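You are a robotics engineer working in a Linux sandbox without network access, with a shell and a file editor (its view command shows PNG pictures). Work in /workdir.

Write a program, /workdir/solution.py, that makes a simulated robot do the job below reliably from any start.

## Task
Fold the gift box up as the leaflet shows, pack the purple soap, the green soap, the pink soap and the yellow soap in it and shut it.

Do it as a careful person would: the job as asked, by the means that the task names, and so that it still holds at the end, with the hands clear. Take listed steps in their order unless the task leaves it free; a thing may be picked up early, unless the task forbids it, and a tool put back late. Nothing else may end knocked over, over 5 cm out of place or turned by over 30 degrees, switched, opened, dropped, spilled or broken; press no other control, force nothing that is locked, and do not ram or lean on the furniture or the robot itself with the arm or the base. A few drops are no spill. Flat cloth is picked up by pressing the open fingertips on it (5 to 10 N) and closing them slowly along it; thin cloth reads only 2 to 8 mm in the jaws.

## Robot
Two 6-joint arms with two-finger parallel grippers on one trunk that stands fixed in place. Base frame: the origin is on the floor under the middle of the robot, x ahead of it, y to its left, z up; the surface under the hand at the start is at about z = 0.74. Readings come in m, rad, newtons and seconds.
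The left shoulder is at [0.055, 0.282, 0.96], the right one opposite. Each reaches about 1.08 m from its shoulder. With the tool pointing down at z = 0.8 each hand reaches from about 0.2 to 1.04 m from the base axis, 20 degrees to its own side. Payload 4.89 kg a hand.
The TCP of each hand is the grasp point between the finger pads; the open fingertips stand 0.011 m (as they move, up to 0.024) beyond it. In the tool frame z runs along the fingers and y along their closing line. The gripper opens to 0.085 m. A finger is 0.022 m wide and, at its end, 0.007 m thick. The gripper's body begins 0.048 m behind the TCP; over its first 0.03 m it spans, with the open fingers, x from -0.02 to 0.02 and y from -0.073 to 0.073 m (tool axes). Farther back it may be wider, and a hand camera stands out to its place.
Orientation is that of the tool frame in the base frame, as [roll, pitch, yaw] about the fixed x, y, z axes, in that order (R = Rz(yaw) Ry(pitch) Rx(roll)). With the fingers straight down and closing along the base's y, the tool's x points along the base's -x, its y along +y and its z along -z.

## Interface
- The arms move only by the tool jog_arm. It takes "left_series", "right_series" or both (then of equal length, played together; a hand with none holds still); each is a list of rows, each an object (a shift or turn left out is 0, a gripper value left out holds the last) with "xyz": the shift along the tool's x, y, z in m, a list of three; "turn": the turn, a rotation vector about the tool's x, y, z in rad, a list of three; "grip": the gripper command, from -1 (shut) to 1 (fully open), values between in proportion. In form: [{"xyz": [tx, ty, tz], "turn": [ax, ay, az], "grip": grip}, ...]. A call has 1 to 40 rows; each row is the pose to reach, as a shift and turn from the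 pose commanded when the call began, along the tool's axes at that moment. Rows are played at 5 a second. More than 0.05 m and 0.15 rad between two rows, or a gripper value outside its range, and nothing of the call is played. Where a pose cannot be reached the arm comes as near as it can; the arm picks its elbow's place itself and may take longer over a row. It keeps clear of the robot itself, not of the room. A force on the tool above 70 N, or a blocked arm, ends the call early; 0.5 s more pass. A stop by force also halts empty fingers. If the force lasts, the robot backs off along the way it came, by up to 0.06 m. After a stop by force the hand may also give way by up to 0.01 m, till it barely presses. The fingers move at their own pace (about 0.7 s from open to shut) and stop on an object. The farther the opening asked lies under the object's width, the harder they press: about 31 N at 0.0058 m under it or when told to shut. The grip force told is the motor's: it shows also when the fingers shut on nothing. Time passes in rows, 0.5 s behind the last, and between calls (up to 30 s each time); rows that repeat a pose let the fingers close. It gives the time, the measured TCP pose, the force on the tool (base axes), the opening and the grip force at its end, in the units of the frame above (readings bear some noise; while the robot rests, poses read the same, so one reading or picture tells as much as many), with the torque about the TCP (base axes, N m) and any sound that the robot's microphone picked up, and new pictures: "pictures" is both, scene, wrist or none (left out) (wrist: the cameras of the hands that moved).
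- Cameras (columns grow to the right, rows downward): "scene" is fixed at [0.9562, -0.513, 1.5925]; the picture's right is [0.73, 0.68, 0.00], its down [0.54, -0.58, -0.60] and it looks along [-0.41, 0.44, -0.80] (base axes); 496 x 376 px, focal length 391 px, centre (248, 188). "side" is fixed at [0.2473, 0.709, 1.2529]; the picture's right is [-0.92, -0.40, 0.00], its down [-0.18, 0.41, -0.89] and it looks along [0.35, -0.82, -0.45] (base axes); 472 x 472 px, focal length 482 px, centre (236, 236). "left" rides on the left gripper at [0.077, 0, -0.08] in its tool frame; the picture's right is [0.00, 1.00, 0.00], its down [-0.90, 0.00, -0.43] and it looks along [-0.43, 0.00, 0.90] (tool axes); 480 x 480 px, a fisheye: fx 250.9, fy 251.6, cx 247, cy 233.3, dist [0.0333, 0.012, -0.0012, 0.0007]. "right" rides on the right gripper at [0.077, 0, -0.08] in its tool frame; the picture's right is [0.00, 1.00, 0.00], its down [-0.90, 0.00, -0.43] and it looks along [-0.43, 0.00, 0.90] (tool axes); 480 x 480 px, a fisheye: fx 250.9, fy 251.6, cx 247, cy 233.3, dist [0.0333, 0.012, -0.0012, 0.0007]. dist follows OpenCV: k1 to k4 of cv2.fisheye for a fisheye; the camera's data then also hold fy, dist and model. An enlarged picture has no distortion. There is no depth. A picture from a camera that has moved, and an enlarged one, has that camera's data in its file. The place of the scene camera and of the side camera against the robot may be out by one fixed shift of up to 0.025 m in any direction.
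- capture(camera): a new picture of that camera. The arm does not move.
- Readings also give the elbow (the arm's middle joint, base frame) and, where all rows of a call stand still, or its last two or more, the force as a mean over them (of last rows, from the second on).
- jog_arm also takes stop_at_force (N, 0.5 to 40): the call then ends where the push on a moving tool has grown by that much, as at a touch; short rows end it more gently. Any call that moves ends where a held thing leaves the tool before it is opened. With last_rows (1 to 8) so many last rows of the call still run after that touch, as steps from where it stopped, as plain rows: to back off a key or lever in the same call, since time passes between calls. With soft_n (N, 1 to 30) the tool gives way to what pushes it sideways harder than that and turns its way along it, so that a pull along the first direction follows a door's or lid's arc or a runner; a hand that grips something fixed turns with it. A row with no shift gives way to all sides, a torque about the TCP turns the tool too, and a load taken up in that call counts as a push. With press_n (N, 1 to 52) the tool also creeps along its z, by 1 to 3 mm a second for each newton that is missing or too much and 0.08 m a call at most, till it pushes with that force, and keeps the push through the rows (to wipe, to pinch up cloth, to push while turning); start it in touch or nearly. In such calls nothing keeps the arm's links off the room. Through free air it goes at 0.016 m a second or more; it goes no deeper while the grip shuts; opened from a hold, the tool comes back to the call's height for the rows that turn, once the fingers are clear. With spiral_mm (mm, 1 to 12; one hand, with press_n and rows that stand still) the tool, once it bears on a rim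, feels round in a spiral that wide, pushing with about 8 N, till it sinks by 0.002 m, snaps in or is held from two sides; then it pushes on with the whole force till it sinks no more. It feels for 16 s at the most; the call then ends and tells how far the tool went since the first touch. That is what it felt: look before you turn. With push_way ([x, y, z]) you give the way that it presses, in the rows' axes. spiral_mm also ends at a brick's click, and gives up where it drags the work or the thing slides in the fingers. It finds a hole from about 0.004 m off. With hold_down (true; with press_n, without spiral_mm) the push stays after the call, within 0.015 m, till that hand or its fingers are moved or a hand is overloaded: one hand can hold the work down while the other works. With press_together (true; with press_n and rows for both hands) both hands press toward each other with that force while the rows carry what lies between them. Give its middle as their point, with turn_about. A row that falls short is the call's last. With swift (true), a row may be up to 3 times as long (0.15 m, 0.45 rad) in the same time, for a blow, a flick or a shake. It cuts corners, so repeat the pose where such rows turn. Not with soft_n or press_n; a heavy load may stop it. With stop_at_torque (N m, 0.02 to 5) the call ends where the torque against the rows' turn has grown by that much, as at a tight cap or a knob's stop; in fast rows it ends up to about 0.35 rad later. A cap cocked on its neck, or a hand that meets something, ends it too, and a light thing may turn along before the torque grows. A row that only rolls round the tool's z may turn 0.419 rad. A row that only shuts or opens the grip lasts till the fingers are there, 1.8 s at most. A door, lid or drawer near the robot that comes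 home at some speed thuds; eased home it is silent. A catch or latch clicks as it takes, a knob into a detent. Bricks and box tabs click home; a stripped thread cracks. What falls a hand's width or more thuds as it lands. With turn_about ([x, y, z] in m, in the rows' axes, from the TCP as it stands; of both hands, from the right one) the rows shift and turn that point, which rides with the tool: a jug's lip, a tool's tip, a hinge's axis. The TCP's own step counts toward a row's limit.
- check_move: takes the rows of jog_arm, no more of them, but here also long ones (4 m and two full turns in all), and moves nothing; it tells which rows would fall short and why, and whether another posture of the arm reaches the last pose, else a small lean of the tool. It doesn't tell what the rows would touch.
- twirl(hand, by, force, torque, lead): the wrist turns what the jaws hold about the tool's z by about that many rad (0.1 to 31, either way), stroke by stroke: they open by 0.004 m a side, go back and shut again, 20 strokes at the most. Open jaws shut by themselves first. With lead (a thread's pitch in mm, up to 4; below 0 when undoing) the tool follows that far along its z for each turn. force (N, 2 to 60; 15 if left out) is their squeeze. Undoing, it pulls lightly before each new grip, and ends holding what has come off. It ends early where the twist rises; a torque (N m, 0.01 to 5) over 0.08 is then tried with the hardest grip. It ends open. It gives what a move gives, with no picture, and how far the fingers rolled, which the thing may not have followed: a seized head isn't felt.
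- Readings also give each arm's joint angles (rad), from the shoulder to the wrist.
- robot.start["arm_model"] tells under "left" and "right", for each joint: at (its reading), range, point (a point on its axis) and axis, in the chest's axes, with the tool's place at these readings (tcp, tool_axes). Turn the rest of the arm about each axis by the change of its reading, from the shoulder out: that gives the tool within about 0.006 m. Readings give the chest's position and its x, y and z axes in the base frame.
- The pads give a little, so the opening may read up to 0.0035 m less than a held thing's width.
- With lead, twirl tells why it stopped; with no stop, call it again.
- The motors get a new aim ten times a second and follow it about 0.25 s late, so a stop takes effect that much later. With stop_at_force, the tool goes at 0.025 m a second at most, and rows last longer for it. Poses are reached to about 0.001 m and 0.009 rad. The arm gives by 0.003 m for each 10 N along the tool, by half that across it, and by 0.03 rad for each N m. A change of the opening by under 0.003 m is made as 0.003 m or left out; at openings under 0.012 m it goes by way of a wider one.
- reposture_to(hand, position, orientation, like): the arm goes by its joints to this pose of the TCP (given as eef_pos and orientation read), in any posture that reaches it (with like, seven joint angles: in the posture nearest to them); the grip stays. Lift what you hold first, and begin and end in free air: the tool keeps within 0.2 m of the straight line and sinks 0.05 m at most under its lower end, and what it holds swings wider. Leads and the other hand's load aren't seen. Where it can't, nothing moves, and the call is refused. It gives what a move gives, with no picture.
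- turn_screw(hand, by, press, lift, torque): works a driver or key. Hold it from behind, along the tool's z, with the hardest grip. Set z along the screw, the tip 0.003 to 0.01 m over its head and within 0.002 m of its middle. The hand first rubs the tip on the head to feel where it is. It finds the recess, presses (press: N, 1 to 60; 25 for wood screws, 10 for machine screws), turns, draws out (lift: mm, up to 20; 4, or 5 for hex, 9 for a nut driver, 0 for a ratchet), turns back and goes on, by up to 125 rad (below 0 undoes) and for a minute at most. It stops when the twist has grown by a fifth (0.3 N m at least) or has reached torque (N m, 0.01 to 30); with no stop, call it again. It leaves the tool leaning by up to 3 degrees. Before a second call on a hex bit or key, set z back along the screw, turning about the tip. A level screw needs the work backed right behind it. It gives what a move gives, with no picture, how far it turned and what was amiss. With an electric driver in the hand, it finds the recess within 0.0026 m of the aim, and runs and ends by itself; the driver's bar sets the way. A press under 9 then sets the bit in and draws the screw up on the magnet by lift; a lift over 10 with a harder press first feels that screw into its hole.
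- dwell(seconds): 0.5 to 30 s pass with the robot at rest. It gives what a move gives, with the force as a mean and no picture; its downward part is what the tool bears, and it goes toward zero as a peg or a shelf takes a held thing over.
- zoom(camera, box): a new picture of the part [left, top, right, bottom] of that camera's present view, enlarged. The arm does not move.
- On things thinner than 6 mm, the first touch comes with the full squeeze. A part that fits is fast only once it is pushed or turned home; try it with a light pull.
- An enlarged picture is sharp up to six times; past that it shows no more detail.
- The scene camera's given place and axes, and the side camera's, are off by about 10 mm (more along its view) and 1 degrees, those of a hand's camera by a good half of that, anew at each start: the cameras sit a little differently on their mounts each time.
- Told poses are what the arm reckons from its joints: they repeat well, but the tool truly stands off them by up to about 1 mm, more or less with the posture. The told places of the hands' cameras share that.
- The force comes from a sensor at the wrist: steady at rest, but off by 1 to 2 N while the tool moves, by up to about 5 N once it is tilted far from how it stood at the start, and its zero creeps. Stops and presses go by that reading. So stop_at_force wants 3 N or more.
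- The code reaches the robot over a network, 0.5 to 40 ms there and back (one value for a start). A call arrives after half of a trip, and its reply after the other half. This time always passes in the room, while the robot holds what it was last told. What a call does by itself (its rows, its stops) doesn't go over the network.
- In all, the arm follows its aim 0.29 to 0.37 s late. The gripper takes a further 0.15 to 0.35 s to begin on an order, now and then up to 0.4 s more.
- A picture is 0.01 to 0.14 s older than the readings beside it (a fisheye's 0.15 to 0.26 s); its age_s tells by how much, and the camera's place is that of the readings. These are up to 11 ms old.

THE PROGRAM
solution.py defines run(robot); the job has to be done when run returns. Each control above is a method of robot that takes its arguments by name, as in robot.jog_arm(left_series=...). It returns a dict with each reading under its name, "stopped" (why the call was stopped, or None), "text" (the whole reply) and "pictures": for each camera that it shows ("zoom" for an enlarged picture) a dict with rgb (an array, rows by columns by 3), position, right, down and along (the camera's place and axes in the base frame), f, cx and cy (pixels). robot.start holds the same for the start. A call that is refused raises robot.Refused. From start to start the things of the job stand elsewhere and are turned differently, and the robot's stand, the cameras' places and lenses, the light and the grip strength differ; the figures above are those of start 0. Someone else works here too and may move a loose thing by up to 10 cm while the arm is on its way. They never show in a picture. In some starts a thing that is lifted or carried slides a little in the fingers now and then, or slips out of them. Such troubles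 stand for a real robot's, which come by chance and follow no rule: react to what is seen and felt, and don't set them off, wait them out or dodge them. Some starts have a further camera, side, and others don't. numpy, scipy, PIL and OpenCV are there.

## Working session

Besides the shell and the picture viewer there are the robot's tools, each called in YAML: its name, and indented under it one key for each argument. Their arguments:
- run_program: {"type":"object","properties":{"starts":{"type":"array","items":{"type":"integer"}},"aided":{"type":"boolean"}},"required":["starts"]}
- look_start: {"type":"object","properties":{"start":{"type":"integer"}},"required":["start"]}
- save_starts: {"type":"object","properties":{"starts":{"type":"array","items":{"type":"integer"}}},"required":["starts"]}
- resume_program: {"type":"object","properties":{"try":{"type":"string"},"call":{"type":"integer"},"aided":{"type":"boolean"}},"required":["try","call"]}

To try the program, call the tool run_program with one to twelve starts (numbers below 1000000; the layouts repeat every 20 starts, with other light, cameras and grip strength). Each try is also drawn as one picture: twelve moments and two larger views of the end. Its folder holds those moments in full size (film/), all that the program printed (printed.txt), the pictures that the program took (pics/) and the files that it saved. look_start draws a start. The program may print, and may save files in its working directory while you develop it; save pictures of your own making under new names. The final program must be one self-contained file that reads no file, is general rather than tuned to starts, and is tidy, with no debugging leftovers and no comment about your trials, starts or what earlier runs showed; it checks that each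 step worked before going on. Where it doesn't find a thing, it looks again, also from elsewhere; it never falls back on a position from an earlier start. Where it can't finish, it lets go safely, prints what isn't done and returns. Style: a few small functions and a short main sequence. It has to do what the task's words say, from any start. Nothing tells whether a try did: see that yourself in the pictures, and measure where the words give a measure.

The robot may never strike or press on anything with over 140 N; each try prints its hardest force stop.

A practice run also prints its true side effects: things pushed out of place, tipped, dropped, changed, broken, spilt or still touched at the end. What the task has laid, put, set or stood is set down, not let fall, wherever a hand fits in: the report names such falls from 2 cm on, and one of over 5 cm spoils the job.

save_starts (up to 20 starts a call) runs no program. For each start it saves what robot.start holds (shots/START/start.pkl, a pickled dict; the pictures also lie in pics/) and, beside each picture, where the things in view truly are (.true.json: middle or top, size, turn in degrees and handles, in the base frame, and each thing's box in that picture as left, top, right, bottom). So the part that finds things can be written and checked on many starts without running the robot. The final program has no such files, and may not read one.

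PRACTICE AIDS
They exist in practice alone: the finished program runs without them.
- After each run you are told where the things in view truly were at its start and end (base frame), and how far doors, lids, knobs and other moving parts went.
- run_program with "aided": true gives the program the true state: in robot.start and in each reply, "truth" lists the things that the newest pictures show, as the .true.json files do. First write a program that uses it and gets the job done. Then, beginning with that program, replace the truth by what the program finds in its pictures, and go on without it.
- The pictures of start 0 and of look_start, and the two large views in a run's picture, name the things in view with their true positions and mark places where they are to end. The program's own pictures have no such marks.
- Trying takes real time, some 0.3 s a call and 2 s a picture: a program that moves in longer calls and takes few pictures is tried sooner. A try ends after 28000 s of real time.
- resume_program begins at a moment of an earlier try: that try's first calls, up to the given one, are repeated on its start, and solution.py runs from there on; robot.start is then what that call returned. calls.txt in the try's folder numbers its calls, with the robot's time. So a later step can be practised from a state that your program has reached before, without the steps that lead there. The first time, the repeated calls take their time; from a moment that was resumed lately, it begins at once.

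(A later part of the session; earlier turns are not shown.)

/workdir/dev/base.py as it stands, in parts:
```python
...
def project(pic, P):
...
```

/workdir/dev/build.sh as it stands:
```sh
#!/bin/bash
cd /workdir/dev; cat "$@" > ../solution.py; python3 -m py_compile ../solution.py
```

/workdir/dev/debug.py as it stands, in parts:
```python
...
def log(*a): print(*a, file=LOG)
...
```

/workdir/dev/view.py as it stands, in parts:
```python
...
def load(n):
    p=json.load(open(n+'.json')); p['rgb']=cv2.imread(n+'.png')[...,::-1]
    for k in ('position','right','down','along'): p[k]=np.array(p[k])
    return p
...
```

run_program:
  starts: [0,1,2,4,6,7,13,15,16,18]
  aided: true

```text
start 0: the program ran to its end; ended at 41 s after 29 calls; force stops 0; side effects: none; picture: runs/031_start0/film.png
truly, at the start (base frame, m): gift box middle [0.705, 0.029, 0.741], turned 169.0 degrees; soap middle [0.741, 0.244, 0.751], turned -89.0 degrees; gift box inside top [0.705, 0.028, 0.742], turned 169.0 degrees; soap middle [0.641, 0.303, 0.75], turned 74.0 degrees; soap middle [0.685, -0.409, 0.75], turned -104.0 degrees; soap middle [0.524, -0.423, 0.75], turned 95.0 degrees; gift box lid flap middle [0.647, -0.271, 0.741], turned to 0.0 degrees (shut 90.0, open 0.0); gift box lid middle [0.666, -0.175, 0.741], turned to 0.0 degrees (shut 90.0, open 0.0); gift box right lid wing middle [0.564, -0.159, 0.741], turned to 0.0 degrees (shut 90.0, open 0.0); gift box left lid wing middle [0.766, -0.198, 0.741], turned to 0.0 degrees (shut 90.0, open 0.0); gift box right front ear middle [0.615, 0.155, 0.741], turned to -0.0 degrees (shut 90.0, open 0.0); gift box back wall middle [0.685, -0.074, 0.741], turned to 0.0 degrees (shut 90.0, open 0.0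); gift box inner wall middle [0.736, 0.189, 0.741], turned to -0.0 degrees (shut 90.0, open 0.0); gift box right back ear middle [0.575, -0.053, 0.741], turned to 0.0 degrees (shut 90.0, open 0.0); gift box wall top middle [0.73, 0.161, 0.741], turned to -0.0 degrees (shut 90.0, open 0.0); gift box front wall middle [0.725, 0.133, 0.741], turned to -0.0 degrees (shut 90.0, open 0.0)
truly, at the end (base frame, m): gift box middle [0.705, 0.029, 0.741], turned 169.0 degrees; soap middle [0.741, 0.244, 0.751], turned -89.0 degrees; gift box inside top [0.705, 0.028, 0.742], turned 169.0 degrees; soap middle [0.641, 0.303, 0.75], turned 74.0 degrees; soap middle [0.685, -0.409, 0.75], turned -104.0 degrees; soap middle [0.524, -0.423, 0.75], turned 95.0 degrees; gift box lid flap middle [0.647, -0.271, 0.741], turned to 0.0 degrees (shut 90.0, open 0.0); gift box right lid wing middle [0.564, -0.159, 0.741], turned to 0.0 degrees (shut 90.0, open 0.0); gift box right front ear middle [0.615, 0.155, 0.741], turned to -0.0 degrees (shut 90.0, open 0.0); gift box lid middle [0.666, -0.175, 0.741], turned to 0.0 degrees (shut 90.0, open 0.0); gift box inner wall middle [0.736, 0.189, 0.741], turned to -0.0 degrees (shut 90.0, open 0.0); gift box wall top middle [0.73, 0.161, 0.741], turned to -0.0 degrees (shut 90.0, open 0.0); gift box left lid wing middle [0.766, -0.198, 0.741], turned to 0.0 degrees (shut 90.0, open 0.0); gift box front wall middle [0.725, 0.133, 0.741], turned to -0.0 degrees (shut 90.0, open 0.0); gift box right back ear middle [0.575, -0.053, 0.741], turned to 0.0 degrees (shut 90.0, open 0.0); gift box right side middle [0.595, 0.051, 0.741], turned to 0.0 degrees (shut 90.0, open 0.0)
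truly, parts that move: gift box lid flap turns from 90 (shut) to 0 (open) degrees: 0 at the start, 0 to 0 on the way, 0 at the end; gift box lid turns from 90 (shut) to 0 (open) degrees: 0 at the start, 0 to 0 on the way, 0 at the end; gift box right lid wing turns from 90 (shut) to 0 (open) degrees: 0 at the start, 0 to 0 on the way, 0 at the end; gift box left lid wing turns from 90 (shut) to 0 (open) degrees: 0 at the start, 0 to 0 on the way, 0 at the end; gift box right front ear turns from 90 (shut) to 0 (open) degrees: -0 at the start, -0 to -0 on the way, -0 at the end; gift box back wall turns from 90 (shut) to 0 (open) degrees: 0 at the start, 0 to 0 on the way, 0 at the end; gift box inner wall turns from 90 (shut) to 0 (open) degrees: -0 at the start, -0 to -0 on the way, -0 at the end; gift box right back ear turns from 90 (shut) to 0 (open) degrees: 0 at the start, 0 to 0 on the way, 0 at the end

start 1: the program ran to its end; ended at 39 s after 29 calls; force stops 0; side effects: none; picture: runs/031_start1/film.png
truly, at the start (base frame, m): gift box middle [0.516, 0.111, 0.741], turned 150.0 degrees; soap middle [0.635, 0.443, 0.75], turned -146.0 degrees; gift box inside top [0.516, 0.11, 0.742], turned 150.0 degrees; soap middle [0.54, 0.403, 0.75], turned 40.0 degrees; soap middle [0.457, -0.368, 0.75], turned 91.0 degrees; soap middle [0.696, -0.231, 0.75], turned -153.0 degrees; gift box inner wall middle [0.597, 0.251, 0.741], turned to -0.0 degrees (shut 90.0, open 0.0); gift box right front ear middle [0.472, 0.258, 0.741], turned to -0.0 degrees (shut 90.0, open 0.0); gift box wall top middle [0.583, 0.227, 0.741], turned to -0.0 degrees (shut 90.0, open 0.0); gift box front wall middle [0.569, 0.202, 0.741], turned to -0.0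 degrees (shut 90.0, open 0.0); gift box left lid wing middle [0.501, -0.124, 0.741], turned to 0.0 degrees (shut 90.0, open 0.0); gift box left back ear middle [0.561, -0.036, 0.741], turned to 0.0 degrees (shut 90.0, open 0.0); gift box right side middle [0.419, 0.166, 0.741], turned to -0.0 degrees (shut 90.0, open 0.0); gift box left front ear middle [0.666, 0.148, 0.741], turned to -0.0 degrees (shut 90.0, open 0.0); gift box lid middle [0.413, -0.07, 0.741], turned to 0.0 degrees (shut 90.0, open 0.0); gift box left side middle [0.614, 0.055, 0.741], turned to -0.0 degrees (shut 90.0, open 0.0)
truly, at the end (base frame, m): gift box middle [0.516, 0.111, 0.741], turned 150.0 degrees; soap middle [0.635, 0.443, 0.75], turned -146.0 degrees; gift box inside top [0.516, 0.11, 0.742], turned 150.0 degrees; soap middle [0.54, 0.403, 0.75], turned 40.0 degrees; soap middle [0.457, -0.368, 0.75], turned 91.0 degrees; soap middle [0.696, -0.231, 0.75], turned -153.0 degrees; gift box inner wall middle [0.597, 0.251, 0.741], turned to -0.0 degrees (shut 90.0, open 0.0); gift box wall top middle [0.583, 0.227, 0.741], turned to -0.0 degrees (shut 90.0, open 0.0); gift box right front ear middle [0.472, 0.258, 0.741], turned to -0.0 degrees (shut 90.0, open 0.0); gift box front wall middle [0.569, 0.202, 0.741], turned to -0.0 degrees (shut 90.0, open 0.0); gift box left front ear middle [0.666, 0.148, 0.741], turned to -0.0 degrees (shut 90.0, open 0.0); gift box right side middle [0.419, 0.166, 0.741], turned to -0.0 degrees (shut 90.0, open 0.0); gift box left lid wing middle [0.501, -0.124, 0.741], turned to 0.0 degrees (shut 90.0, open 0.0); gift box lid flap middle [0.365, -0.155, 0.741], turned to 0.0 degrees (shut 90.0, open 0.0); gift box left side middle [0.614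, 0.055, 0.741], turned to -0.0 degrees (shut 90.0, open 0.0); leaflet middle [0.833, 0.1, 0.873], turned -106.0 degrees
truly, parts that move: gift box inner wall turns from 90 (shut) to 0 (open) degrees: -0 at the start, -0 to -0 on the way, -0 at the end; gift box right front ear turns from 90 (shut) to 0 (open) degrees: -0 at the start, -0 to -0 on the way, -0 at the end; gift box wall top turns from 90 (shut) to 0 (open) degrees: -0 at the start, -0 to -0 on the way, -0 at the end; gift box front wall turns from 90 (shut) to 0 (open) degrees: -0 at the start, -0 to -0 on the way, -0 at the end; gift box left lid wing turns from 90 (shut) to 0 (open) degrees: 0 at the start, 0 to 0 on the way, 0 at the end; gift box left back ear turns from 90 (shut) to 0 (open) degrees: 0 at the start, 0 to 0 on the way, 0 at the end; gift box right side turns from 90 (shut) to 0 (open) degrees: -0 at the start, -0 to -0 on the way, -0 at the end; gift box left front ear turns from 90 (shut) to 0 (open) degrees: -0 at the start, -0 to -0 on the way, -0 at the end

start 2: the program ran to its end; ended at 43 s after 29 calls; force stops 0; side effects: none; picture: runs/031_start2/film.png
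truly, at the start (base frame, m): gift box middle [0.687, 0.162, 0.741], turned -166.0 degrees; soap middle [0.845, 0.423, 0.75], turned 66.0 degrees; gift box inside top [0.687, 0.161, 0.742], turned -166.0 degrees; soap middle [0.913, 0.336, 0.75], turned 170.0 degrees; soap middle [0.797, -0.396, 0.75], turned -19.0 degrees; soap middle [0.747, -0.23, 0.75], turned -63.0 degrees; gift box lid flap middle [0.762, -0.134, 0.741], turned to 0.0 degrees (shut 90.0, open 0.0); gift box right lid wing middle [0.639, -0.068, 0.741], turned to 0.0 degrees (shut 90.0, open 0.0); gift box lid middle [0.738, -0.04, 0.741], turned to 0.0 degrees (shut 90.0, open 0.0); gift box right front ear middle [0.553, 0.238, 0.741], turned to -0.0 degrees (shut 90.0, open 0.0); gift box wall top middle [0.654, 0.292, 0.741], turned to -0.0 degrees (shut 90.0, open 0.0); gift box front wall middle [0.661, 0.264, 0.741], turned to -0.0 degrees (shut 90.0, open 0.0); gift box right side middle [0.578, 0.134, 0.741], turned to -0.0 degrees (shut 90.0, open 0.0); gift box left lid wing middle [0.839, -0.018, 0.741], turned to 0.0 degrees (shut 90.0, open 0.0); gift box inner wall middle [0.648, 0.319, 0.741], turned to -0.0 degrees (shut 90.0, open 0.0); gift box right back ear middle [0.604, 0.033, 0.741], turned to 0.0 degrees (shut 90.0, open 0.0)
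truly, at the end (base frame, m): gift box middle [0.687, 0.162, 0.741], turned -166.0 degrees; soap middle [0.845, 0.423, 0.75], turned 66.0 degrees; gift box inside top [0.687, 0.161, 0.742], turned -166.0 degrees; soap middle [0.913, 0.336, 0.75], turned 170.0 degrees; soap middle [0.797, -0.396, 0.75], turned -19.0 degrees; soap middle [0.747, -0.23, 0.75], turned -63.0 degrees; gift box inner wall middle [0.648, 0.319, 0.741], turned to -0.0 degrees (shut 90.0, open 0.0); gift box wall top middle [0.654, 0.292, 0.741], turned to -0.0 degrees (shut 90.0, open 0.0); gift box right front ear middle [0.553, 0.238, 0.741], turned to -0.0 degrees (shut 90.0, open 0.0); gift box front wall middle [0.661, 0.264, 0.741], turned to -0.0 degrees (shut 90.0, open 0.0); gift box right side middle [0.578, 0.134, 0.741], turned to -0.0 degrees (shut 90.0, open 0.0); gift box left front ear middle [0.769, 0.292, 0.741], turned to -0.0 degrees (shut 90.0, open 0.0); gift box left side middle [0.796, 0.189, 0.741], turned to -0.0 degrees (shut 90.0, open 0.0); gift box right lid wing middle [0.639, -0.068, 0.741], turned to 0.0 degrees (shut 90.0, open 0.0); gift box lid flap middle [0.762, -0.134, 0.741], turned to 0.0 degrees (shut 90.0, open 0.0); gift box right back ear middle [0.604, 0.033, 0.741], turned to 0.0 degrees (shut 90.0, open 0.0)
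truly, parts that move: gift box lid flap turns from 90 (shut) to 0 (open) degrees: 0 at the start, 0 to 0 on the way, 0 at the end; gift box right lid wing turns from 90 (shut) to 0 (open) degrees: 0 at the start, 0 to 0 on the way, 0 at the end; gift box lid turns from 90 (shut) to 0 (open) degrees: 0 at the start, 0 to 0 on the way, 0 at the end; gift box right front ear turns from 90 (shut) to 0 (open) degrees: -0 at the start, -0 to -0 on the way, -0 at the end; gift box wall top turns from 90 (shut) to 0 (open) degrees: -0 at the start, -0 to -0 on the way, -0 at the end; gift box front wall turns from 90 (shut) to 0 (open) degrees: -0 at the start, -0 to -0 on the way, -0 at the end; gift box right side turns from 90 (shut) to 0 (open) degrees: -0 at the start, -0 to -0 on the way, -0 at the end; gift box left lid wing turns from 90 (shut) to 0 (open) degrees: 0 at the start, 0 to 0 on the way, 0 at the end

start 4: the program ran to its end; ended at 40 s after 29 calls; force stops 0; side effects: none; picture: runs/031_start4/film.png
truly, at the start (base frame, m): gift box middle [0.643, -0.042, 0.741], turned -142.0 degrees; soap middle [0.857, 0.291, 0.75], turned -169.0 degrees; gift box inside top [0.644, -0.043, 0.742], turned -142.0 degrees; soap middle [0.728, 0.287, 0.75], turned -118.0 degrees; soap middle [0.779, -0.384, 0.75], turned 108.0 degrees; soap middle [0.885, -0.234, 0.752], turned -137.0 degrees; gift box left front ear middle [0.665, 0.111, 0.741], turned to 0.0 degrees (shut 90.0, open 0.0); gift box right side middle [0.555, -0.111, 0.741], turned to -0.0 degrees (shut 90.0, open 0.0); gift box right back ear middle [0.62, -0.193, 0.741], turned to 0.0 degrees (shut 90.0, open 0.0); gift box inner wall middle [0.543, 0.085, 0.741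], turned to -0.0 degrees (shut 90.0, open 0.0); gift box wall top middle [0.56, 0.064, 0.741], turned to -0.0 degrees (shut 90.0, open 0.0); gift box right front ear middle [0.489, -0.027, 0.741], turned to -0.0 degrees (shut 90.0, open 0.0); gift box front wall middle [0.578, 0.041, 0.741], turned to -0.0 degrees (shut 90.0, open 0.0); gift box right lid wing middle [0.693, -0.272, 0.741], turned to 0.0 degrees (shut 90.0, open 0.0); gift box back wall middle [0.709, -0.125, 0.741], turned to 0.0 degrees (shut 90.0, open 0.0); gift box left side middle [0.731, 0.028, 0.741], turned to 0.0 degrees (shut 90.0, open 0.0)
truly, at the end (base frame, m): gift box middle [0.643, -0.042, 0.741], turned -142.0 degrees; soap middle [0.857, 0.291, 0.75], turned -169.0 degrees; gift box inside top [0.644, -0.043, 0.742], turned -142.0 degrees; soap middle [0.728, 0.287, 0.75], turned -118.0 degrees; soap middle [0.779, -0.384, 0.75], turned 108.0 degrees; soap middle [0.885, -0.234, 0.752], turned -137.0 degrees; gift box right lid wing middle [0.693, -0.272, 0.741], turned to 0.0 degrees (shut 90.0, open 0.0); gift box right back ear middle [0.62, -0.193, 0.741], turned to 0.0 degrees (shut 90.0, open 0.0); gift box right side middle [0.555, -0.111, 0.741], turned to -0.0 degrees (shut 90.0, open 0.0); gift box lid middle [0.772, -0.205, 0.741], turned to -0.0 degrees (shut 90.0, open 0.0); gift box left front ear middle [0.665, 0.111, 0.741], turned to 0.0 degrees (shut 90.0, open 0.0); gift box inner wall middle [0.543, 0.085, 0.741], turned to -0.0 degrees (shut 90.0, open 0.0); gift box back wall middle [0.709, -0.125, 0.741], turned to 0.0 degrees (shut 90.0, open 0.0); gift box lid flap middle [0.832, -0.282, 0.741], turned to -0.0 degrees (shut 90.0, open 0.0); gift box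 wall top middle [0.56, 0.064, 0.741], turned to -0.0 degrees (shut 90.0, open 0.0); gift box front wall middle [0.578, 0.041, 0.741], turned to -0.0 degrees (shut 90.0, open 0.0)
truly, parts that move: gift box left front ear turns from 90 (shut) to 0 (open) degrees: 0 at the start, 0 to 0 on the way, 0 at the end; gift box right side turns from 90 (shut) to 0 (open) degrees: -0 at the start, -0 to -0 on the way, -0 at the end; gift box right back ear turns from 90 (shut) to 0 (open) degrees: 0 at the start, 0 to 0 on the way, 0 at the end; gift box inner wall turns from 90 (shut) to 0 (open) degrees: -0 at the start, -0 to -0 on the way, -0 at the end; gift box wall top turns from 90 (shut) to 0 (open) degrees: -0 at the start, -0 to -0 on the way, -0 at the end; gift box right front ear turns from 90 (shut) to 0 (open) degrees: -0 at the start, -0 to -0 on the way, -0 at the end; gift box front wall turns from 90 (shut) to 0 (open) degrees: -0 at the start, -0 to -0 on the way, -0 at the end; gift box right lid wing turns from 90 (shut) to 0 (open) degrees: 0 at the start, 0 to 0 on the way, 0 at the end

start 6: the program ran to its end; ended at 40 s after 29 calls; force stops 0; side effects: none; picture: runs/031_start6/film.png
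truly, at the start (base frame, m): gift box middle [0.525, -0.095, 0.741], turned -146.0 degrees; soap middle [0.632, 0.165, 0.75], turned 39.0 degrees; gift box inside top [0.526, -0.096, 0.742], turned -146.0 degrees; soap middle [0.438, 0.219, 0.75], turned -90.0 degrees; soap middle [0.583, -0.522, 0.75], turned -119.0 degrees; soap middle [0.401, -0.365, 0.75], turned -26.0 degrees; gift box lid flap middle [0.696, -0.349, 0.741], turned to 0.0 degrees (shut 90.0, open 0.0); gift box left front ear middle [0.558, 0.055, 0.741], turned to -0.0 degrees (shut 90.0, open 0.0); gift box right lid wing middle [0.558, -0.328, 0.741], turned to 0.0 degrees (shut 90.0, open 0.0); gift box lid middle [0.641, -0.268, 0.741], turned to 0.0 degrees (shut 90.0, open 0.0); gift box inner wall middle [0.434, 0.039, 0.741], turned to -0.0 degrees (shut 90.0, open 0.0); gift box wall top middle [0.45, 0.016, 0.741], turned to -0.0 degrees (shut 90.0, open 0.0); gift box front wall middle [0.466, -0.008, 0.741], turned to -0.0 degrees (shut 90.0, open 0.0); gift box left side middle [0.618, -0.033, 0.741], turned to -0.0 degrees (shut 90.0, open 0.0); gift box left lid wing middle [0.728, -0.213, 0.741], turned to 0.0 degrees (shut 90.0, open 0.0); gift box back wall middle [0.584, -0.183, 0.741], turned to -0.0 degrees (shut 90.0, open 0.0)
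truly, at the end (base frame, m): gift box middle [0.525, -0.095, 0.741], turned -146.0 degrees; soap middle [0.632, 0.165, 0.75], turned 39.0 degrees; gift box inside top [0.526, -0.096, 0.742], turned -146.0 degrees; soap middle [0.438, 0.219, 0.75], turned -90.0 degrees; soap middle [0.583, -0.522, 0.75], turned -119.0 degrees; soap middle [0.401, -0.365, 0.75], turned -26.0 degrees; gift box right lid wing middle [0.558, -0.328, 0.741], turned to 0.0 degrees (shut 90.0, open 0.0); gift box lid middle [0.641, -0.268, 0.741], turned to 0.0 degrees (shut 90.0, open 0.0); gift box right back ear middle [0.491, -0.245, 0.741], turned to 0.0 degrees (shut 90.0, open 0.0); gift box lid flap middle [0.696, -0.349, 0.741], turned to 0.0 degrees (shut 90.0, open 0.0); gift box back wall middle [0.584, -0.183, 0.741], turned to -0.0 degrees (shut 90.0, open 0.0); gift box left lid wing middle [0.728, -0.213, 0.741], turned to 0.0 degrees (shut 90.0, open 0.0); gift box right side middle [0.432, -0.158, 0.741], turned to -0.0 degrees (shut 90.0, open 0.0); gift box left back ear middle [0.676, -0.12, 0.741], turned to 0.0 degrees (shut 90.0, open 0.0); gift box left front ear middle [0.558, 0.055, 0.741], turned to -0.0 degrees (shut 90.0, open 0.0); gift box left side middle [0.618, -0.033, 0.741], turned to -0.0 degrees (shut 90.0, open 0.0)
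truly, parts that move: gift box lid flap turns from 90 (shut) to 0 (open) degrees: 0 at the start, 0 to 0 on the way, 0 at the end; gift box left front ear turns from 90 (shut) to 0 (open) degrees: -0 at the start, -0 to -0 on the way, -0 at the end; gift box right lid wing turns from 90 (shut) to 0 (open) degrees: 0 at the start, 0 to 0 on the way, 0 at the end; gift box lid turns from 90 (shut) to 0 (open) degrees: 0 at the start, 0 to 0 on the way, 0 at the end; gift box inner wall turns from 90 (shut) to 0 (open) degrees: -0 at the start, -0 to -0 on the way, -0 at the end; gift box wall top turns from 90 (shut) to 0 (open) degrees: -0 at the start, -0 to -0 on the way, -0 at the end; gift box front wall turns from 90 (shut) to 0 (open) degrees: -0 at the start, -0 to -0 on the way, -0 at the end; gift box left side turns from 90 (shut) to 0 (open) degrees: -0 at the start, -0 to -0 on the way, -0 at the end

start 7: the program ran to its end; ended at 42 s after 29 calls; force stops 0; side effects: none; picture: runs/031_start7/film.png
truly, at the start (base frame, m): gift box middle [0.776, 0.008, 0.741], turned 155.0 degrees; soap middle [0.853, 0.262, 0.75], turned -139.0 degrees; gift box inside top [0.775, 0.007, 0.742], turned 155.0 degrees; soap middle [0.703, 0.307, 0.75], turned 33.0 degrees; soap middle [0.923, -0.217, 0.75], turned 11.0 degrees; soap middle [0.66, -0.393, 0.75], turned -118.0 degrees; gift box lid flap middle [0.646, -0.268, 0.741], turned to 0.0 degrees (shut 90.0, open 0.0); gift box left lid wing middle [0.779, -0.227, 0.741], turned to 0.0 degrees (shut 90.0, open 0.0); gift box lid middle [0.687, -0.18, 0.741], turned to 0.0 degrees (shut 90.0, open 0.0); gift box right front ear middle [0.72, 0.152, 0.741], turned to -0.0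 degrees (shut 90.0, open 0.0); gift box right lid wing middle [0.593, -0.139, 0.741], turned to 0.0 degrees (shut 90.0, open 0.0); gift box left back ear middle [0.832, -0.134, 0.741], turned to 0.0 degrees (shut 90.0, open 0.0); gift box right side middle [0.674, 0.056, 0.741], turned to -0.0 degrees (shut 90.0, open 0.0); gift box back wall middle [0.731, -0.087, 0.741], turned to -0.0 degrees (shut 90.0, open 0.0); gift box right back ear middle [0.63, -0.039, 0.741], turned to 0.0 degrees (shut 90.0, open 0.0); gift box wall top middle [0.832, 0.13, 0.741], turned to -0.0 degrees (shut 90.0, open 0.0)
truly, at the end (base frame, m): gift box middle [0.776, 0.008, 0.741], turned 155.0 degrees; soap middle [0.853, 0.262, 0.75], turned -139.0 degrees; gift box inside top [0.775, 0.007, 0.742], turned 155.0 degrees; soap middle [0.703, 0.307, 0.75], turned 33.0 degrees; soap middle [0.923, -0.217, 0.75], turned 11.0 degrees; soap middle [0.66, -0.393, 0.75], turned -118.0 degrees; gift box lid flap middle [0.646, -0.268, 0.741], turned to 0.0 degrees (shut 90.0, open 0.0); gift box right lid wing middle [0.593, -0.139, 0.741], turned to 0.0 degrees (shut 90.0, open 0.0); gift box lid middle [0.687, -0.18, 0.741], turned to 0.0 degrees (shut 90.0, open 0.0); gift box left lid wing middle [0.779, -0.227, 0.741], turned to 0.0 degrees (shut 90.0, open 0.0); gift box right front ear middle [0.72, 0.152, 0.741], turned to -0.0 degrees (shut 90.0, open 0.0); gift box back wall middle [0.731, -0.087, 0.741], turned to -0.0 degrees (shut 90.0, open 0.0); gift box right side middle [0.674, 0.056, 0.741], turned to -0.0 degrees (shut 90.0, open 0.0); gift box right back ear middle [0.63, -0.039, 0.741], turned to 0.0 degrees (shut 90.0, open 0.0); gift box inner wall middle [0.844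, 0.155, 0.741], turned to -0.0 degrees (shut 90.0, open 0.0); gift box left back ear middle [0.832, -0.134, 0.741], turned to 0.0 degrees (shut 90.0, open 0.0)
truly, parts that move: gift box lid flap turns from 90 (shut) to 0 (open) degrees: 0 at the start, 0 to 0 on the way, 0 at the end; gift box left lid wing turns from 90 (shut) to 0 (open) degrees: 0 at the start, 0 to 0 on the way, 0 at the end; gift box lid turns from 90 (shut) to 0 (open) degrees: 0 at the start, 0 to 0 on the way, 0 at the end; gift box right front ear turns from 90 (shut) to 0 (open) degrees: -0 at the start, -0 to -0 on the way, -0 at the end; gift box right lid wing turns from 90 (shut) to 0 (open) degrees: 0 at the start, 0 to 0 on the way, 0 at the end; gift box left back ear turns from 90 (shut) to 0 (open) degrees: 0 at the start, 0 to 0 on the way, 0 at the end; gift box right side turns from 90 (shut) to 0 (open) degrees: -0 at the start, -0 to -0 on the way, -0 at the end; gift box back wall turns from 90 (shut) to 0 (open) degrees: -0 at the start, -0 to -0 on the way, -0 at the end

start 13: the program ran to its end; ended at 42 s after 29 calls; force stops 0; side effects: none; picture: runs/031_start13/film.png
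truly, at the start (base frame, m): gift box middle [0.53, 0.02, 0.741], turned 54.0 degrees; soap middle [0.52, 0.468, 0.75], turned -168.0 degrees; gift box inside top [0.529, 0.021, 0.742], turned 54.0 degrees; soap middle [0.717, 0.227, 0.75], turned -18.0 degrees; soap middle [0.469, -0.269, 0.75], turned -96.0 degrees; soap middle [0.691, -0.404, 0.75], turned 127.0 degrees; gift box right back ear middle [0.51, 0.172, 0.741], turned to 0.0 degrees (shut 90.0, open 0.0); gift box right side middle [0.596, 0.111, 0.741], turned to -0.0 degrees (shut 90.0, open 0.0); gift box right lid wing middle [0.419, 0.228, 0.741], turned to 0.0 degrees (shut 90.0, open 0.0); gift box back wall middle [0.444, 0.082, 0.741], turned to -0.0 degrees (shut 90.0, open 0.0); gift box lid middle [0.362, 0.142, 0.741], turned to -0.0 degrees (shut 90.0, open 0.0); gift box right front ear middle [0.682, 0.048, 0.741], turned to -0.0 degrees (shut 90.0, open 0.0); gift box left front ear middle [0.551, -0.133, 0.741], turned to -0.0 degrees (shut 90.0, open 0.0); gift box front wall middle [0.616, -0.042, 0.741], turned to -0.0 degrees (shut 90.0, open 0.0); gift box left back ear middle [0.379, -0.009, 0.741], turned to 0.0 degrees (shut 90.0, open 0.0); gift box inner wall middle [0.661, -0.075, 0.741], turned to -0.0 degrees (shut 90.0, open 0.0)
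truly, at the end (base frame, m): gift box middle [0.53, 0.02, 0.741], turned 54.0 degrees; soap middle [0.52, 0.468, 0.75], turned -168.0 degrees; gift box inside top [0.529, 0.021, 0.742], turned 54.0 degrees; soap middle [0.717, 0.227, 0.75], turned -18.0 degrees; soap middle [0.469, -0.269, 0.75], turned -96.0 degrees; soap middle [0.691, -0.404, 0.75], turned 127.0 degrees; gift box right back ear middle [0.51, 0.172, 0.741], turned to 0.0 degrees (shut 90.0, open 0.0); gift box right lid wing middle [0.419, 0.228, 0.741], turned to 0.0 degrees (shut 90.0, open 0.0); gift box left front ear middle [0.551, -0.133, 0.741], turned to -0.0 degrees (shut 90.0, open 0.0); gift box right side middle [0.596, 0.111, 0.741], turned to -0.0 degrees (shut 90.0, open 0.0); gift box lid middle [0.362, 0.142, 0.741], turned to -0.0 degrees (shut 90.0, open 0.0); gift box back wall middle [0.444, 0.082, 0.741], turned to -0.0 degrees (shut 90.0, open 0.0); gift box inner wall middle [0.661, -0.075, 0.741], turned to -0.0 degrees (shut 90.0, open 0.0); gift box left side middle [0.464, -0.071, 0.741], turned to 0.0 degrees (shut 90.0, open 0.0); gift box wall top middle [0.639, -0.058, 0.741], turned to -0.0 degrees (shut 90.0, open 0.0); gift box front wall middle [0.616, -0.042, 0.741], turned to -0.0 degrees (shut 90.0, open 0.0)
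truly, parts that move: gift box right back ear turns from 90 (shut) to 0 (open) degrees: 0 at the start, 0 to 0 on the way, 0 at the end; gift box right side turns from 90 (shut) to 0 (open) degrees: -0 at the start, -0 to -0 on the way, -0 at the end; gift box right lid wing turns from 90 (shut) to 0 (open) degrees: 0 at the start, 0 to 0 on the way, 0 at the end; gift box back wall turns from 90 (shut) to 0 (open) degrees: -0 at the start, -0 to -0 on the way, -0 at the end; gift box lid turns from 90 (shut) to 0 (open) degrees: -0 at the start, -0 to -0 on the way, -0 at the end; gift box right front ear turns from 90 (shut) to 0 (open) degrees: -0 at the start, -0 to -0 on the way, -0 at the end; gift box left front ear turns from 90 (shut) to 0 (open) degrees: -0 at the start, -0 to -0 on the way, -0 at the end; gift box front wall turns from 90 (shut) to 0 (open) degrees: -0 at the start, -0 to -0 on the way, -0 at the end

start 15: the program ran to its end; ended at 42 s after 29 calls; force stops 0; side effects: none; picture: runs/031_start15/film.png
truly, at the start (base frame, m): gift box middle [0.595, 0.001, 0.741], turned -167.0 degrees; soap middle [0.778, 0.054, 0.75], turned 93.0 degrees; gift box inside top [0.595, -0.001, 0.742], turned -167.0 degrees; soap middle [0.55, 0.369, 0.75], turned 12.0 degrees; soap middle [0.658, -0.311, 0.752], turned -37.0 degrees; soap middle [0.581, -0.393, 0.75], turned -172.0 degrees; gift box wall top middle [0.565, 0.131, 0.741], turned to -0.0 degrees (shut 90.0, open 0.0); gift box inner wall middle [0.559, 0.159, 0.741], turned to -0.0 degrees (shut 90.0, open 0.0); gift box front wall middle [0.572, 0.104, 0.741], turned to -0.0 degrees (shut 90.0, open 0.0); gift box right lid wing middle [0.541, -0.228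, 0.741], turned to 0.0 degrees (shut 90.0, open 0.0); gift box lid middle [0.641, -0.202, 0.741], turned to -0.0 degrees (shut 90.0, open 0.0); gift box lid flap middle [0.662, -0.297, 0.741], turned to -0.0 degrees (shut 90.0, open 0.0); gift box right front ear middle [0.462, 0.08, 0.741], turned to -0.0 degrees (shut 90.0, open 0.0); gift box left front ear middle [0.68, 0.129, 0.741], turned to -0.0 degrees (shut 90.0, open 0.0); gift box back wall middle [0.618, -0.102, 0.741], turned to -0.0 degrees (shut 90.0, open 0.0); gift box right back ear middle [0.509, -0.126, 0.741], turned to 0.0 degrees (shut 90.0, open 0.0)
truly, at the end (base frame, m): gift box middle [0.595, 0.001, 0.741], turned -167.0 degrees; soap middle [0.778, 0.054, 0.75], turned 93.0 degrees; gift box inside top [0.595, -0.001, 0.742], turned -167.0 degrees; soap middle [0.55, 0.369, 0.75], turned 12.0 degrees; soap middle [0.658, -0.311, 0.752], turned -37.0 degrees; soap middle [0.581, -0.393, 0.75], turned -172.0 degrees; gift box lid flap middle [0.662, -0.297, 0.741], turned to -0.0 degrees (shut 90.0, open 0.0); gift box right lid wing middle [0.541, -0.228, 0.741], turned to 0.0 degrees (shut 90.0, open 0.0); gift box lid middle [0.641, -0.202, 0.741], turned to -0.0 degrees (shut 90.0, open 0.0); gift box inner wall middle [0.559, 0.159, 0.741], turned to -0.0 degrees (shut 90.0, open 0.0); gift box wall top middle [0.565, 0.131, 0.741], turned to -0.0 degrees (shut 90.0, open 0.0); gift box right back ear middle [0.509, -0.126, 0.741], turned to 0.0 degrees (shut 90.0, open 0.0); gift box front wall middle [0.572, 0.104, 0.741], turned to -0.0 degrees (shut 90.0, open 0.0); gift box left lid wing middle [0.742, -0.183, 0.741], turned to 0.0 degrees (shut 90.0, open 0.0); gift box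 left front ear middle [0.68, 0.129, 0.741], turned to -0.0 degrees (shut 90.0, open 0.0); gift box back wall middle [0.618, -0.102, 0.741], turned to -0.0 degrees (shut 90.0, open 0.0)
truly, parts that move: gift box wall top turns from 90 (shut) to 0 (open) degrees: -0 at the start, -0 to -0 on the way, -0 at the end; gift box inner wall turns from 90 (shut) to 0 (open) degrees: -0 at the start, -0 to -0 on the way, -0 at the end; gift box front wall turns from 90 (shut) to 0 (open) degrees: -0 at the start, -0 to -0 on the way, -0 at the end; gift box right lid wing turns from 90 (shut) to 0 (open) degrees: 0 at the start, 0 to 0 on the way, 0 at the end; gift box lid turns from 90 (shut) to 0 (open) degrees: -0 at the start, -0 to -0 on the way, -0 at the end; gift box lid flap turns from 90 (shut) to 0 (open) degrees: -0 at the start, -0 to -0 on the way, -0 at the end; gift box right front ear turns from 90 (shut) to 0 (open) degrees: -0 at the start, -0 to -0 on the way, -0 at the end; gift box left front ear turns from 90 (shut) to 0 (open) degrees: -0 at the start, -0 to -0 on the way, -0 at the end

start 16: the program ran to its end; ended at 43 s after 29 calls; force stops 0; side effects: none; picture: runs/031_start16/film.png
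truly, at the start (base frame, m): gift box middle [0.737, -0.055, 0.741], turned 4.0 degrees; soap middle [0.558, 0.41, 0.75], turned 168.0 degrees; gift box inside top [0.737, -0.053, 0.742], turned 4.0 degrees; soap middle [0.758, 0.335, 0.75], turned -174.0 degrees; soap middle [0.869, -0.374, 0.75], turned 76.0 degrees; soap middle [0.718, -0.386, 0.75], turned 155.0 degrees; gift box left front ear middle [0.632, -0.168, 0.741], turned to -0.0 degrees (shut 90.0, open 0.0); gift box inner wall middle [0.748, -0.216, 0.741], turned to -0.0 degrees (shut 90.0, open 0.0); gift box wall top middle [0.746, -0.188, 0.741], turned to -0.0 degrees (shut 90.0, open 0.0); gift box front wall middle [0.744, -0.16, 0.741], turned to -0.0 degrees (shut 90.0, open 0.0); gift box left side middle [0.625, -0.062, 0.741], turned to -0.0 degrees (shut 90.0, open 0.0); gift box left lid wing middle [0.62, 0.149, 0.741], turned to 0.0 degrees (shut 90.0, open 0.0); gift box left back ear middle [0.618, 0.043, 0.741], turned to 0.0 degrees (shut 90.0, open 0.0); gift box right front ear middle [0.855, -0.153, 0.741], turned to -0.0 degrees (shut 90.0, open 0.0); gift box lid middle [0.723, 0.153, 0.741], turned to 0.0 degrees (shut 90.0, open 0.0); gift box lid flap middle [0.716, 0.25, 0.741], turned to 0.0 degrees (shut 90.0, open 0.0)
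truly, at the end (base frame, m): gift box middle [0.737, -0.055, 0.741], turned 4.0 degrees; soap middle [0.558, 0.41, 0.75], turned 168.0 degrees; gift box inside top [0.737, -0.053, 0.742], turned 4.0 degrees; soap middle [0.758, 0.335, 0.75], turned -174.0 degrees; soap middle [0.869, -0.374, 0.75], turned 76.0 degrees; soap middle [0.718, -0.386, 0.75], turned 155.0 degrees; gift box lid flap middle [0.716, 0.25, 0.741], turned to 0.0 degrees (shut 90.0, open 0.0); gift box left front ear middle [0.632, -0.168, 0.741], turned to -0.0 degrees (shut 90.0, open 0.0); gift box left lid wing middle [0.62, 0.149, 0.741], turned to 0.0 degrees (shut 90.0, open 0.0); gift box inner wall middle [0.748, -0.216, 0.741], turned to -0.0 degrees (shut 90.0, open 0.0); gift box wall top middle [0.746, -0.188, 0.741], turned to -0.0 degrees (shut 90.0, open 0.0); gift box lid middle [0.723, 0.153, 0.741], turned to 0.0 degrees (shut 90.0, open 0.0); gift box front wall middle [0.744, -0.16, 0.741], turned to -0.0 degrees (shut 90.0, open 0.0); gift box left side middle [0.625, -0.062, 0.741], turned to -0.0 degrees (shut 90.0, open 0.0); gift box left back ear middle [0.618, 0.043, 0.741], turned to 0.0 degrees (shut 90.0, open 0.0); gift box right lid wing middle [0.825, 0.163, 0.741], turned to 0.0 degrees (shut 90.0, open 0.0)
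truly, parts that move: gift box left front ear turns from 90 (shut) to 0 (open) degrees: -0 at the start, -0 to -0 on the way, -0 at the end; gift box inner wall turns from 90 (shut) to 0 (open) degrees: -0 at the start, -0 to -0 on the way, -0 at the end; gift box wall top turns from 90 (shut) to 0 (open) degrees: -0 at the start, -0 to -0 on the way, -0 at the end; gift box front wall turns from 90 (shut) to 0 (open) degrees: -0 at the start, -0 to -0 on the way, -0 at the end; gift box left side turns from 90 (shut) to 0 (open) degrees: -0 at the start, -0 to -0 on the way, -0 at the end; gift box left lid wing turns from 90 (shut) to 0 (open) degrees: 0 at the start, 0 to 0 on the way, 0 at the end; gift box left back ear turns from 90 (shut) to 0 (open) degrees: 0 at the start, 0 to 0 on the way, 0 at the end; gift box right front ear turns from 90 (shut) to 0 (open) degrees: -0 at the start, -0 to -0 on the way, -0 at the end

start 18: the program ran to its end; ended at 40 s after 29 calls; force stops 0; side effects: none; picture: runs/031_start18/film.png
truly, at the start (base frame, m): gift box middle [0.587, 0.145, 0.741], turned -173.0 degrees; soap middle [0.678, 0.51, 0.75], turned 18.0 degrees; gift box inside top [0.588, 0.144, 0.742], turned -173.0 degrees; soap middle [0.743, 0.437, 0.75], turned -8.0 degrees; soap middle [0.568, -0.213, 0.751], turned -34.0 degrees; soap middle [0.662, -0.225, 0.75], turned 87.0 degrees; gift box lid middle [0.611, -0.061, 0.741], turned to -0.0 degrees (shut 90.0, open 0.0); gift box left lid wing middle [0.714, -0.053, 0.741], turned to 0.0 degrees (shut 90.0, open 0.0); gift box lid flap middle [0.623, -0.158, 0.741], turned to -0.0 degrees (shut 90.0, open 0.0); gift box inner wall middle [0.569, 0.306, 0.741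], turned to -0.0 degrees (shut 90.0, open 0.0); gift box back wall middle [0.6, 0.04, 0.741], turned to -0.0 degrees (shut 90.0, open 0.0); gift box wall top middle [0.572, 0.279, 0.741], turned to -0.0 degrees (shut 90.0, open 0.0); gift box right lid wing middle [0.51, -0.076, 0.741], turned to 0.0 degrees (shut 90.0, open 0.0); gift box left front ear middle [0.686, 0.264, 0.741], turned to -0.0 degrees (shut 90.0, open 0.0); gift box left back ear middle [0.711, 0.054, 0.741], turned to 0.0 degrees (shut 90.0, open 0.0); gift box front wall middle [0.575, 0.25, 0.741], turned to -0.0 degrees (shut 90.0, open 0.0)
truly, at the end (base frame, m): gift box middle [0.587, 0.145, 0.741], turned -173.0 degrees; soap middle [0.678, 0.51, 0.75], turned 18.0 degrees; gift box inside top [0.588, 0.144, 0.742], turned -173.0 degrees; soap middle [0.743, 0.437, 0.75], turned -8.0 degrees; soap middle [0.568, -0.213, 0.751], turned -34.0 degrees; soap middle [0.662, -0.225, 0.75], turned 87.0 degrees; gift box inner wall middle [0.569, 0.306, 0.741], turned to -0.0 degrees (shut 90.0, open 0.0); gift box wall top middle [0.572, 0.279, 0.741], turned to -0.0 degrees (shut 90.0, open 0.0); gift box front wall middle [0.575, 0.25, 0.741], turned to -0.0 degrees (shut 90.0, open 0.0); gift box right front ear middle [0.464, 0.238, 0.741], turned to 0.0 degrees (shut 90.0, open 0.0); gift box left front ear middle [0.686, 0.264, 0.741], turned to -0.0 degrees (shut 90.0, open 0.0); gift box lid flap middle [0.623, -0.158, 0.741], turned to -0.0 degrees (shut 90.0, open 0.0); gift box right side middle [0.476, 0.132, 0.741], turned to 0.0 degrees (shut 90.0, open 0.0); gift box left side middle [0.699, 0.158, 0.741], turned to -0.0 degrees (shut 90.0, open 0.0); gift box right lid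 wing middle [0.51, -0.076, 0.741], turned to 0.0 degrees (shut 90.0, open 0.0); gift box lid middle [0.611, -0.061, 0.741], turned to -0.0 degrees (shut 90.0, open 0.0)
truly, parts that move: gift box lid turns from 90 (shut) to 0 (open) degrees: -0 at the start, -0 to -0 on the way, -0 at the end; gift box left lid wing turns from 90 (shut) to 0 (open) degrees: 0 at the start, 0 to 0 on the way, 0 at the end; gift box lid flap turns from 90 (shut) to 0 (open) degrees: -0 at the start, -0 to -0 on the way, -0 at the end; gift box inner wall turns from 90 (shut) to 0 (open) degrees: -0 at the start, -0 to -0 on the way, -0 at the end; gift box back wall turns from 90 (shut) to 0 (open) degrees: -0 at the start, -0 to -0 on the way, -0 at the end; gift box wall top turns from 90 (shut) to 0 (open) degrees: -0 at the start, -0 to -0 on the way, -0 at the end; gift box right lid wing turns from 90 (shut) to 0 (open) degrees: 0 at the start, 0 to 0 on the way, 0 at the end; gift box left front ear turns from 90 (shut) to 0 (open) degrees: -0 at the start, -0 to -0 on the way, -0 at the end
```

```bash
cd /workdir; ls runs | tail -10; cat runs/03[1-9]*/log.txt runs/04*/log.txt
```

```text
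031_start0
031_start1
031_start13
031_start15
031_start16
031_start18
031_start2
031_start4
031_start6
031_start7cat: 'runs/04*/log.txt': No such file or directory
```

```bash
cd /workdir
cat > dev/stats.py <<'EOF'
import pickle,glob,sys,numpy as np,cv2
sys.path.insert(0,'/workdir/dev')
from base import project
np.set_printoptions(precision=2,suppress=True,linewidth=200)
def chroma(rgb):
    l=np.log(rgb.astype(np.float32)+8); return np.stack([l[...,0]-l[...,1],l[...,2]-l[...,1]],-1)
import matplotlib; matplotlib.use('Agg'); import matplotlib.pyplot as plt
fig,ax=plt.subplots(1,2,figsize=(18,9))
tiles=[]
for f in sorted(glob.glob('runs/031_*/data.pkl')):
    D=pickle.load(open(f,'rb'))
    for d in D:
        p=d['pic']; C=chroma(cv2.GaussianBlur(p['rgb'],(0,0),0.8))
        g=C[40:300,60:420].reshape(-1,2); g=g[(g[:,0]<-0.07)&(g[:,1]<0)]; t=np.median(g,0)
        def at(P):
            q=np.round(project(p,P)).astype(int); ok=(q>20).all(1)&(q[:,0]<460)&(q[:,1]<290); return C[q[ok,1],q[ok,0]]
        def put(c,col):
            ax[0].plot(c[:,0],c[:,1],'.',color=col,ms=2); ax[1].plot(c[:,0]-t[0],c[:,1]-t[1],'.',color=col,ms=2)
        put(g[::1500],'teal')
        for th in d['truth']:
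            if th['name']=='gift box':
                put(at(np.array(th['centre'])+np.c_[np.random.uniform(-.05,.05,(15,2)),np.zeros(15)]),'saddlebrown')
            if th['name']=='soap':
                y=np.radians(th['yaw']); a=np.array([np.cos(y),np.sin(y),0]); b=np.array([-a[1],a[0],0]); c=np.array(th['centre'])+[0,0,0.01]
                put(at(np.array([c+a*s*0.021+b*k for s in(-1,1) for k in(-.01,0,.01)])),'m')
                put(at(np.array([c+a*s*0.007+b*k for s in(-1,1) for k in(-.016,.016)])),'k')
        if d['tag']=='soap' and len(tiles)<24:
            s=min([t for t in d['truth'] if t['name']=='soap'],key=lambda t:np.hypot(*(np.array(t['centre'][:2])-d['pos'][:2])))
            q=project(p,s['centre'])[0].astype(int); tiles.append(cv2.resize(p['rgb'][q[1]-60:q[1]+60,q[0]-60:q[0]+60,::-1],(240,240)))
for a in ax: a.grid(); a.set_aspect(1)
plt.tight_layout(); plt.savefig('dev/t.png',dpi=80)
cv2.imwrite('dev/t2.png',np.vstack([np.hstack(tiles[i:i+6]) for i in (0,6,12,18)]))
EOF
python3 dev/stats.py
```

```text
Traceback (most recent call last):
  File "/workdir/dev/stats.py", line 7, in <module>
    import matplotlib; matplotlib.use('Agg'); import matplotlib.pyplot as plt
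    ^^^^^^^^^^^^^^^^^
ModuleNotFoundError: No module named 'matplotlib'
```

```bash
cd /workdir && python3 - <<'EOF'
s=open('dev/stats.py').read()
s=s.replace("import matplotlib; matplotlib.use('Agg'); import matplotlib.pyplot as plt\nfig,ax=plt.subplots(1,2,figsize=(18,9))","""IM=np.full((800,1500,3),255,np.uint8)
def xy(k,a,b): return int(250+k*750+a*450),int(220-b*400)
for k in (0,1):
    for v in np.arange(-1.4,1.01,0.2):
        if -0.5<v: cv2.line(IM,xy(k,v,0.5),xy(k,v,-1.4),(220,220,220)); cv2.putText(IM,'%.1f'%v,xy(k,v,0.5),0,0.4,0)
        cv2.line(IM,xy(k,-0.5,v),xy(k,1,v),(220,220,220)); cv2.putText(IM,'%.1f'%v,xy(k,-0.5,v),0,0.4,0)
COL=dict(teal=(128,128,0),saddlebrown=(20,70,140),m=(255,0,255),k=(0,0,0))""")
s=s.replace("ax[0].plot(c[:,0],c[:,1],'.',color=col,ms=2); ax[1].plot(c[:,0]-t[0],c[:,1]-t[1],'.',color=col,ms=2)","[(cv2.circle(IM,xy(0,*q),1,COL[col]),cv2.circle(IM,xy(1,*(q-t)),1,COL[col])) for q in c]")
s=s.replace("for a in ax: a.grid(); a.set_aspect(1)\nplt.tight_layout(); plt.savefig('dev/t.png',dpi=80)","cv2.imwrite('dev/t.png',IM)")
open('dev/stats.py','w').write(s)
EOF
python3 dev/stats.py
```

```text
(no output)
```

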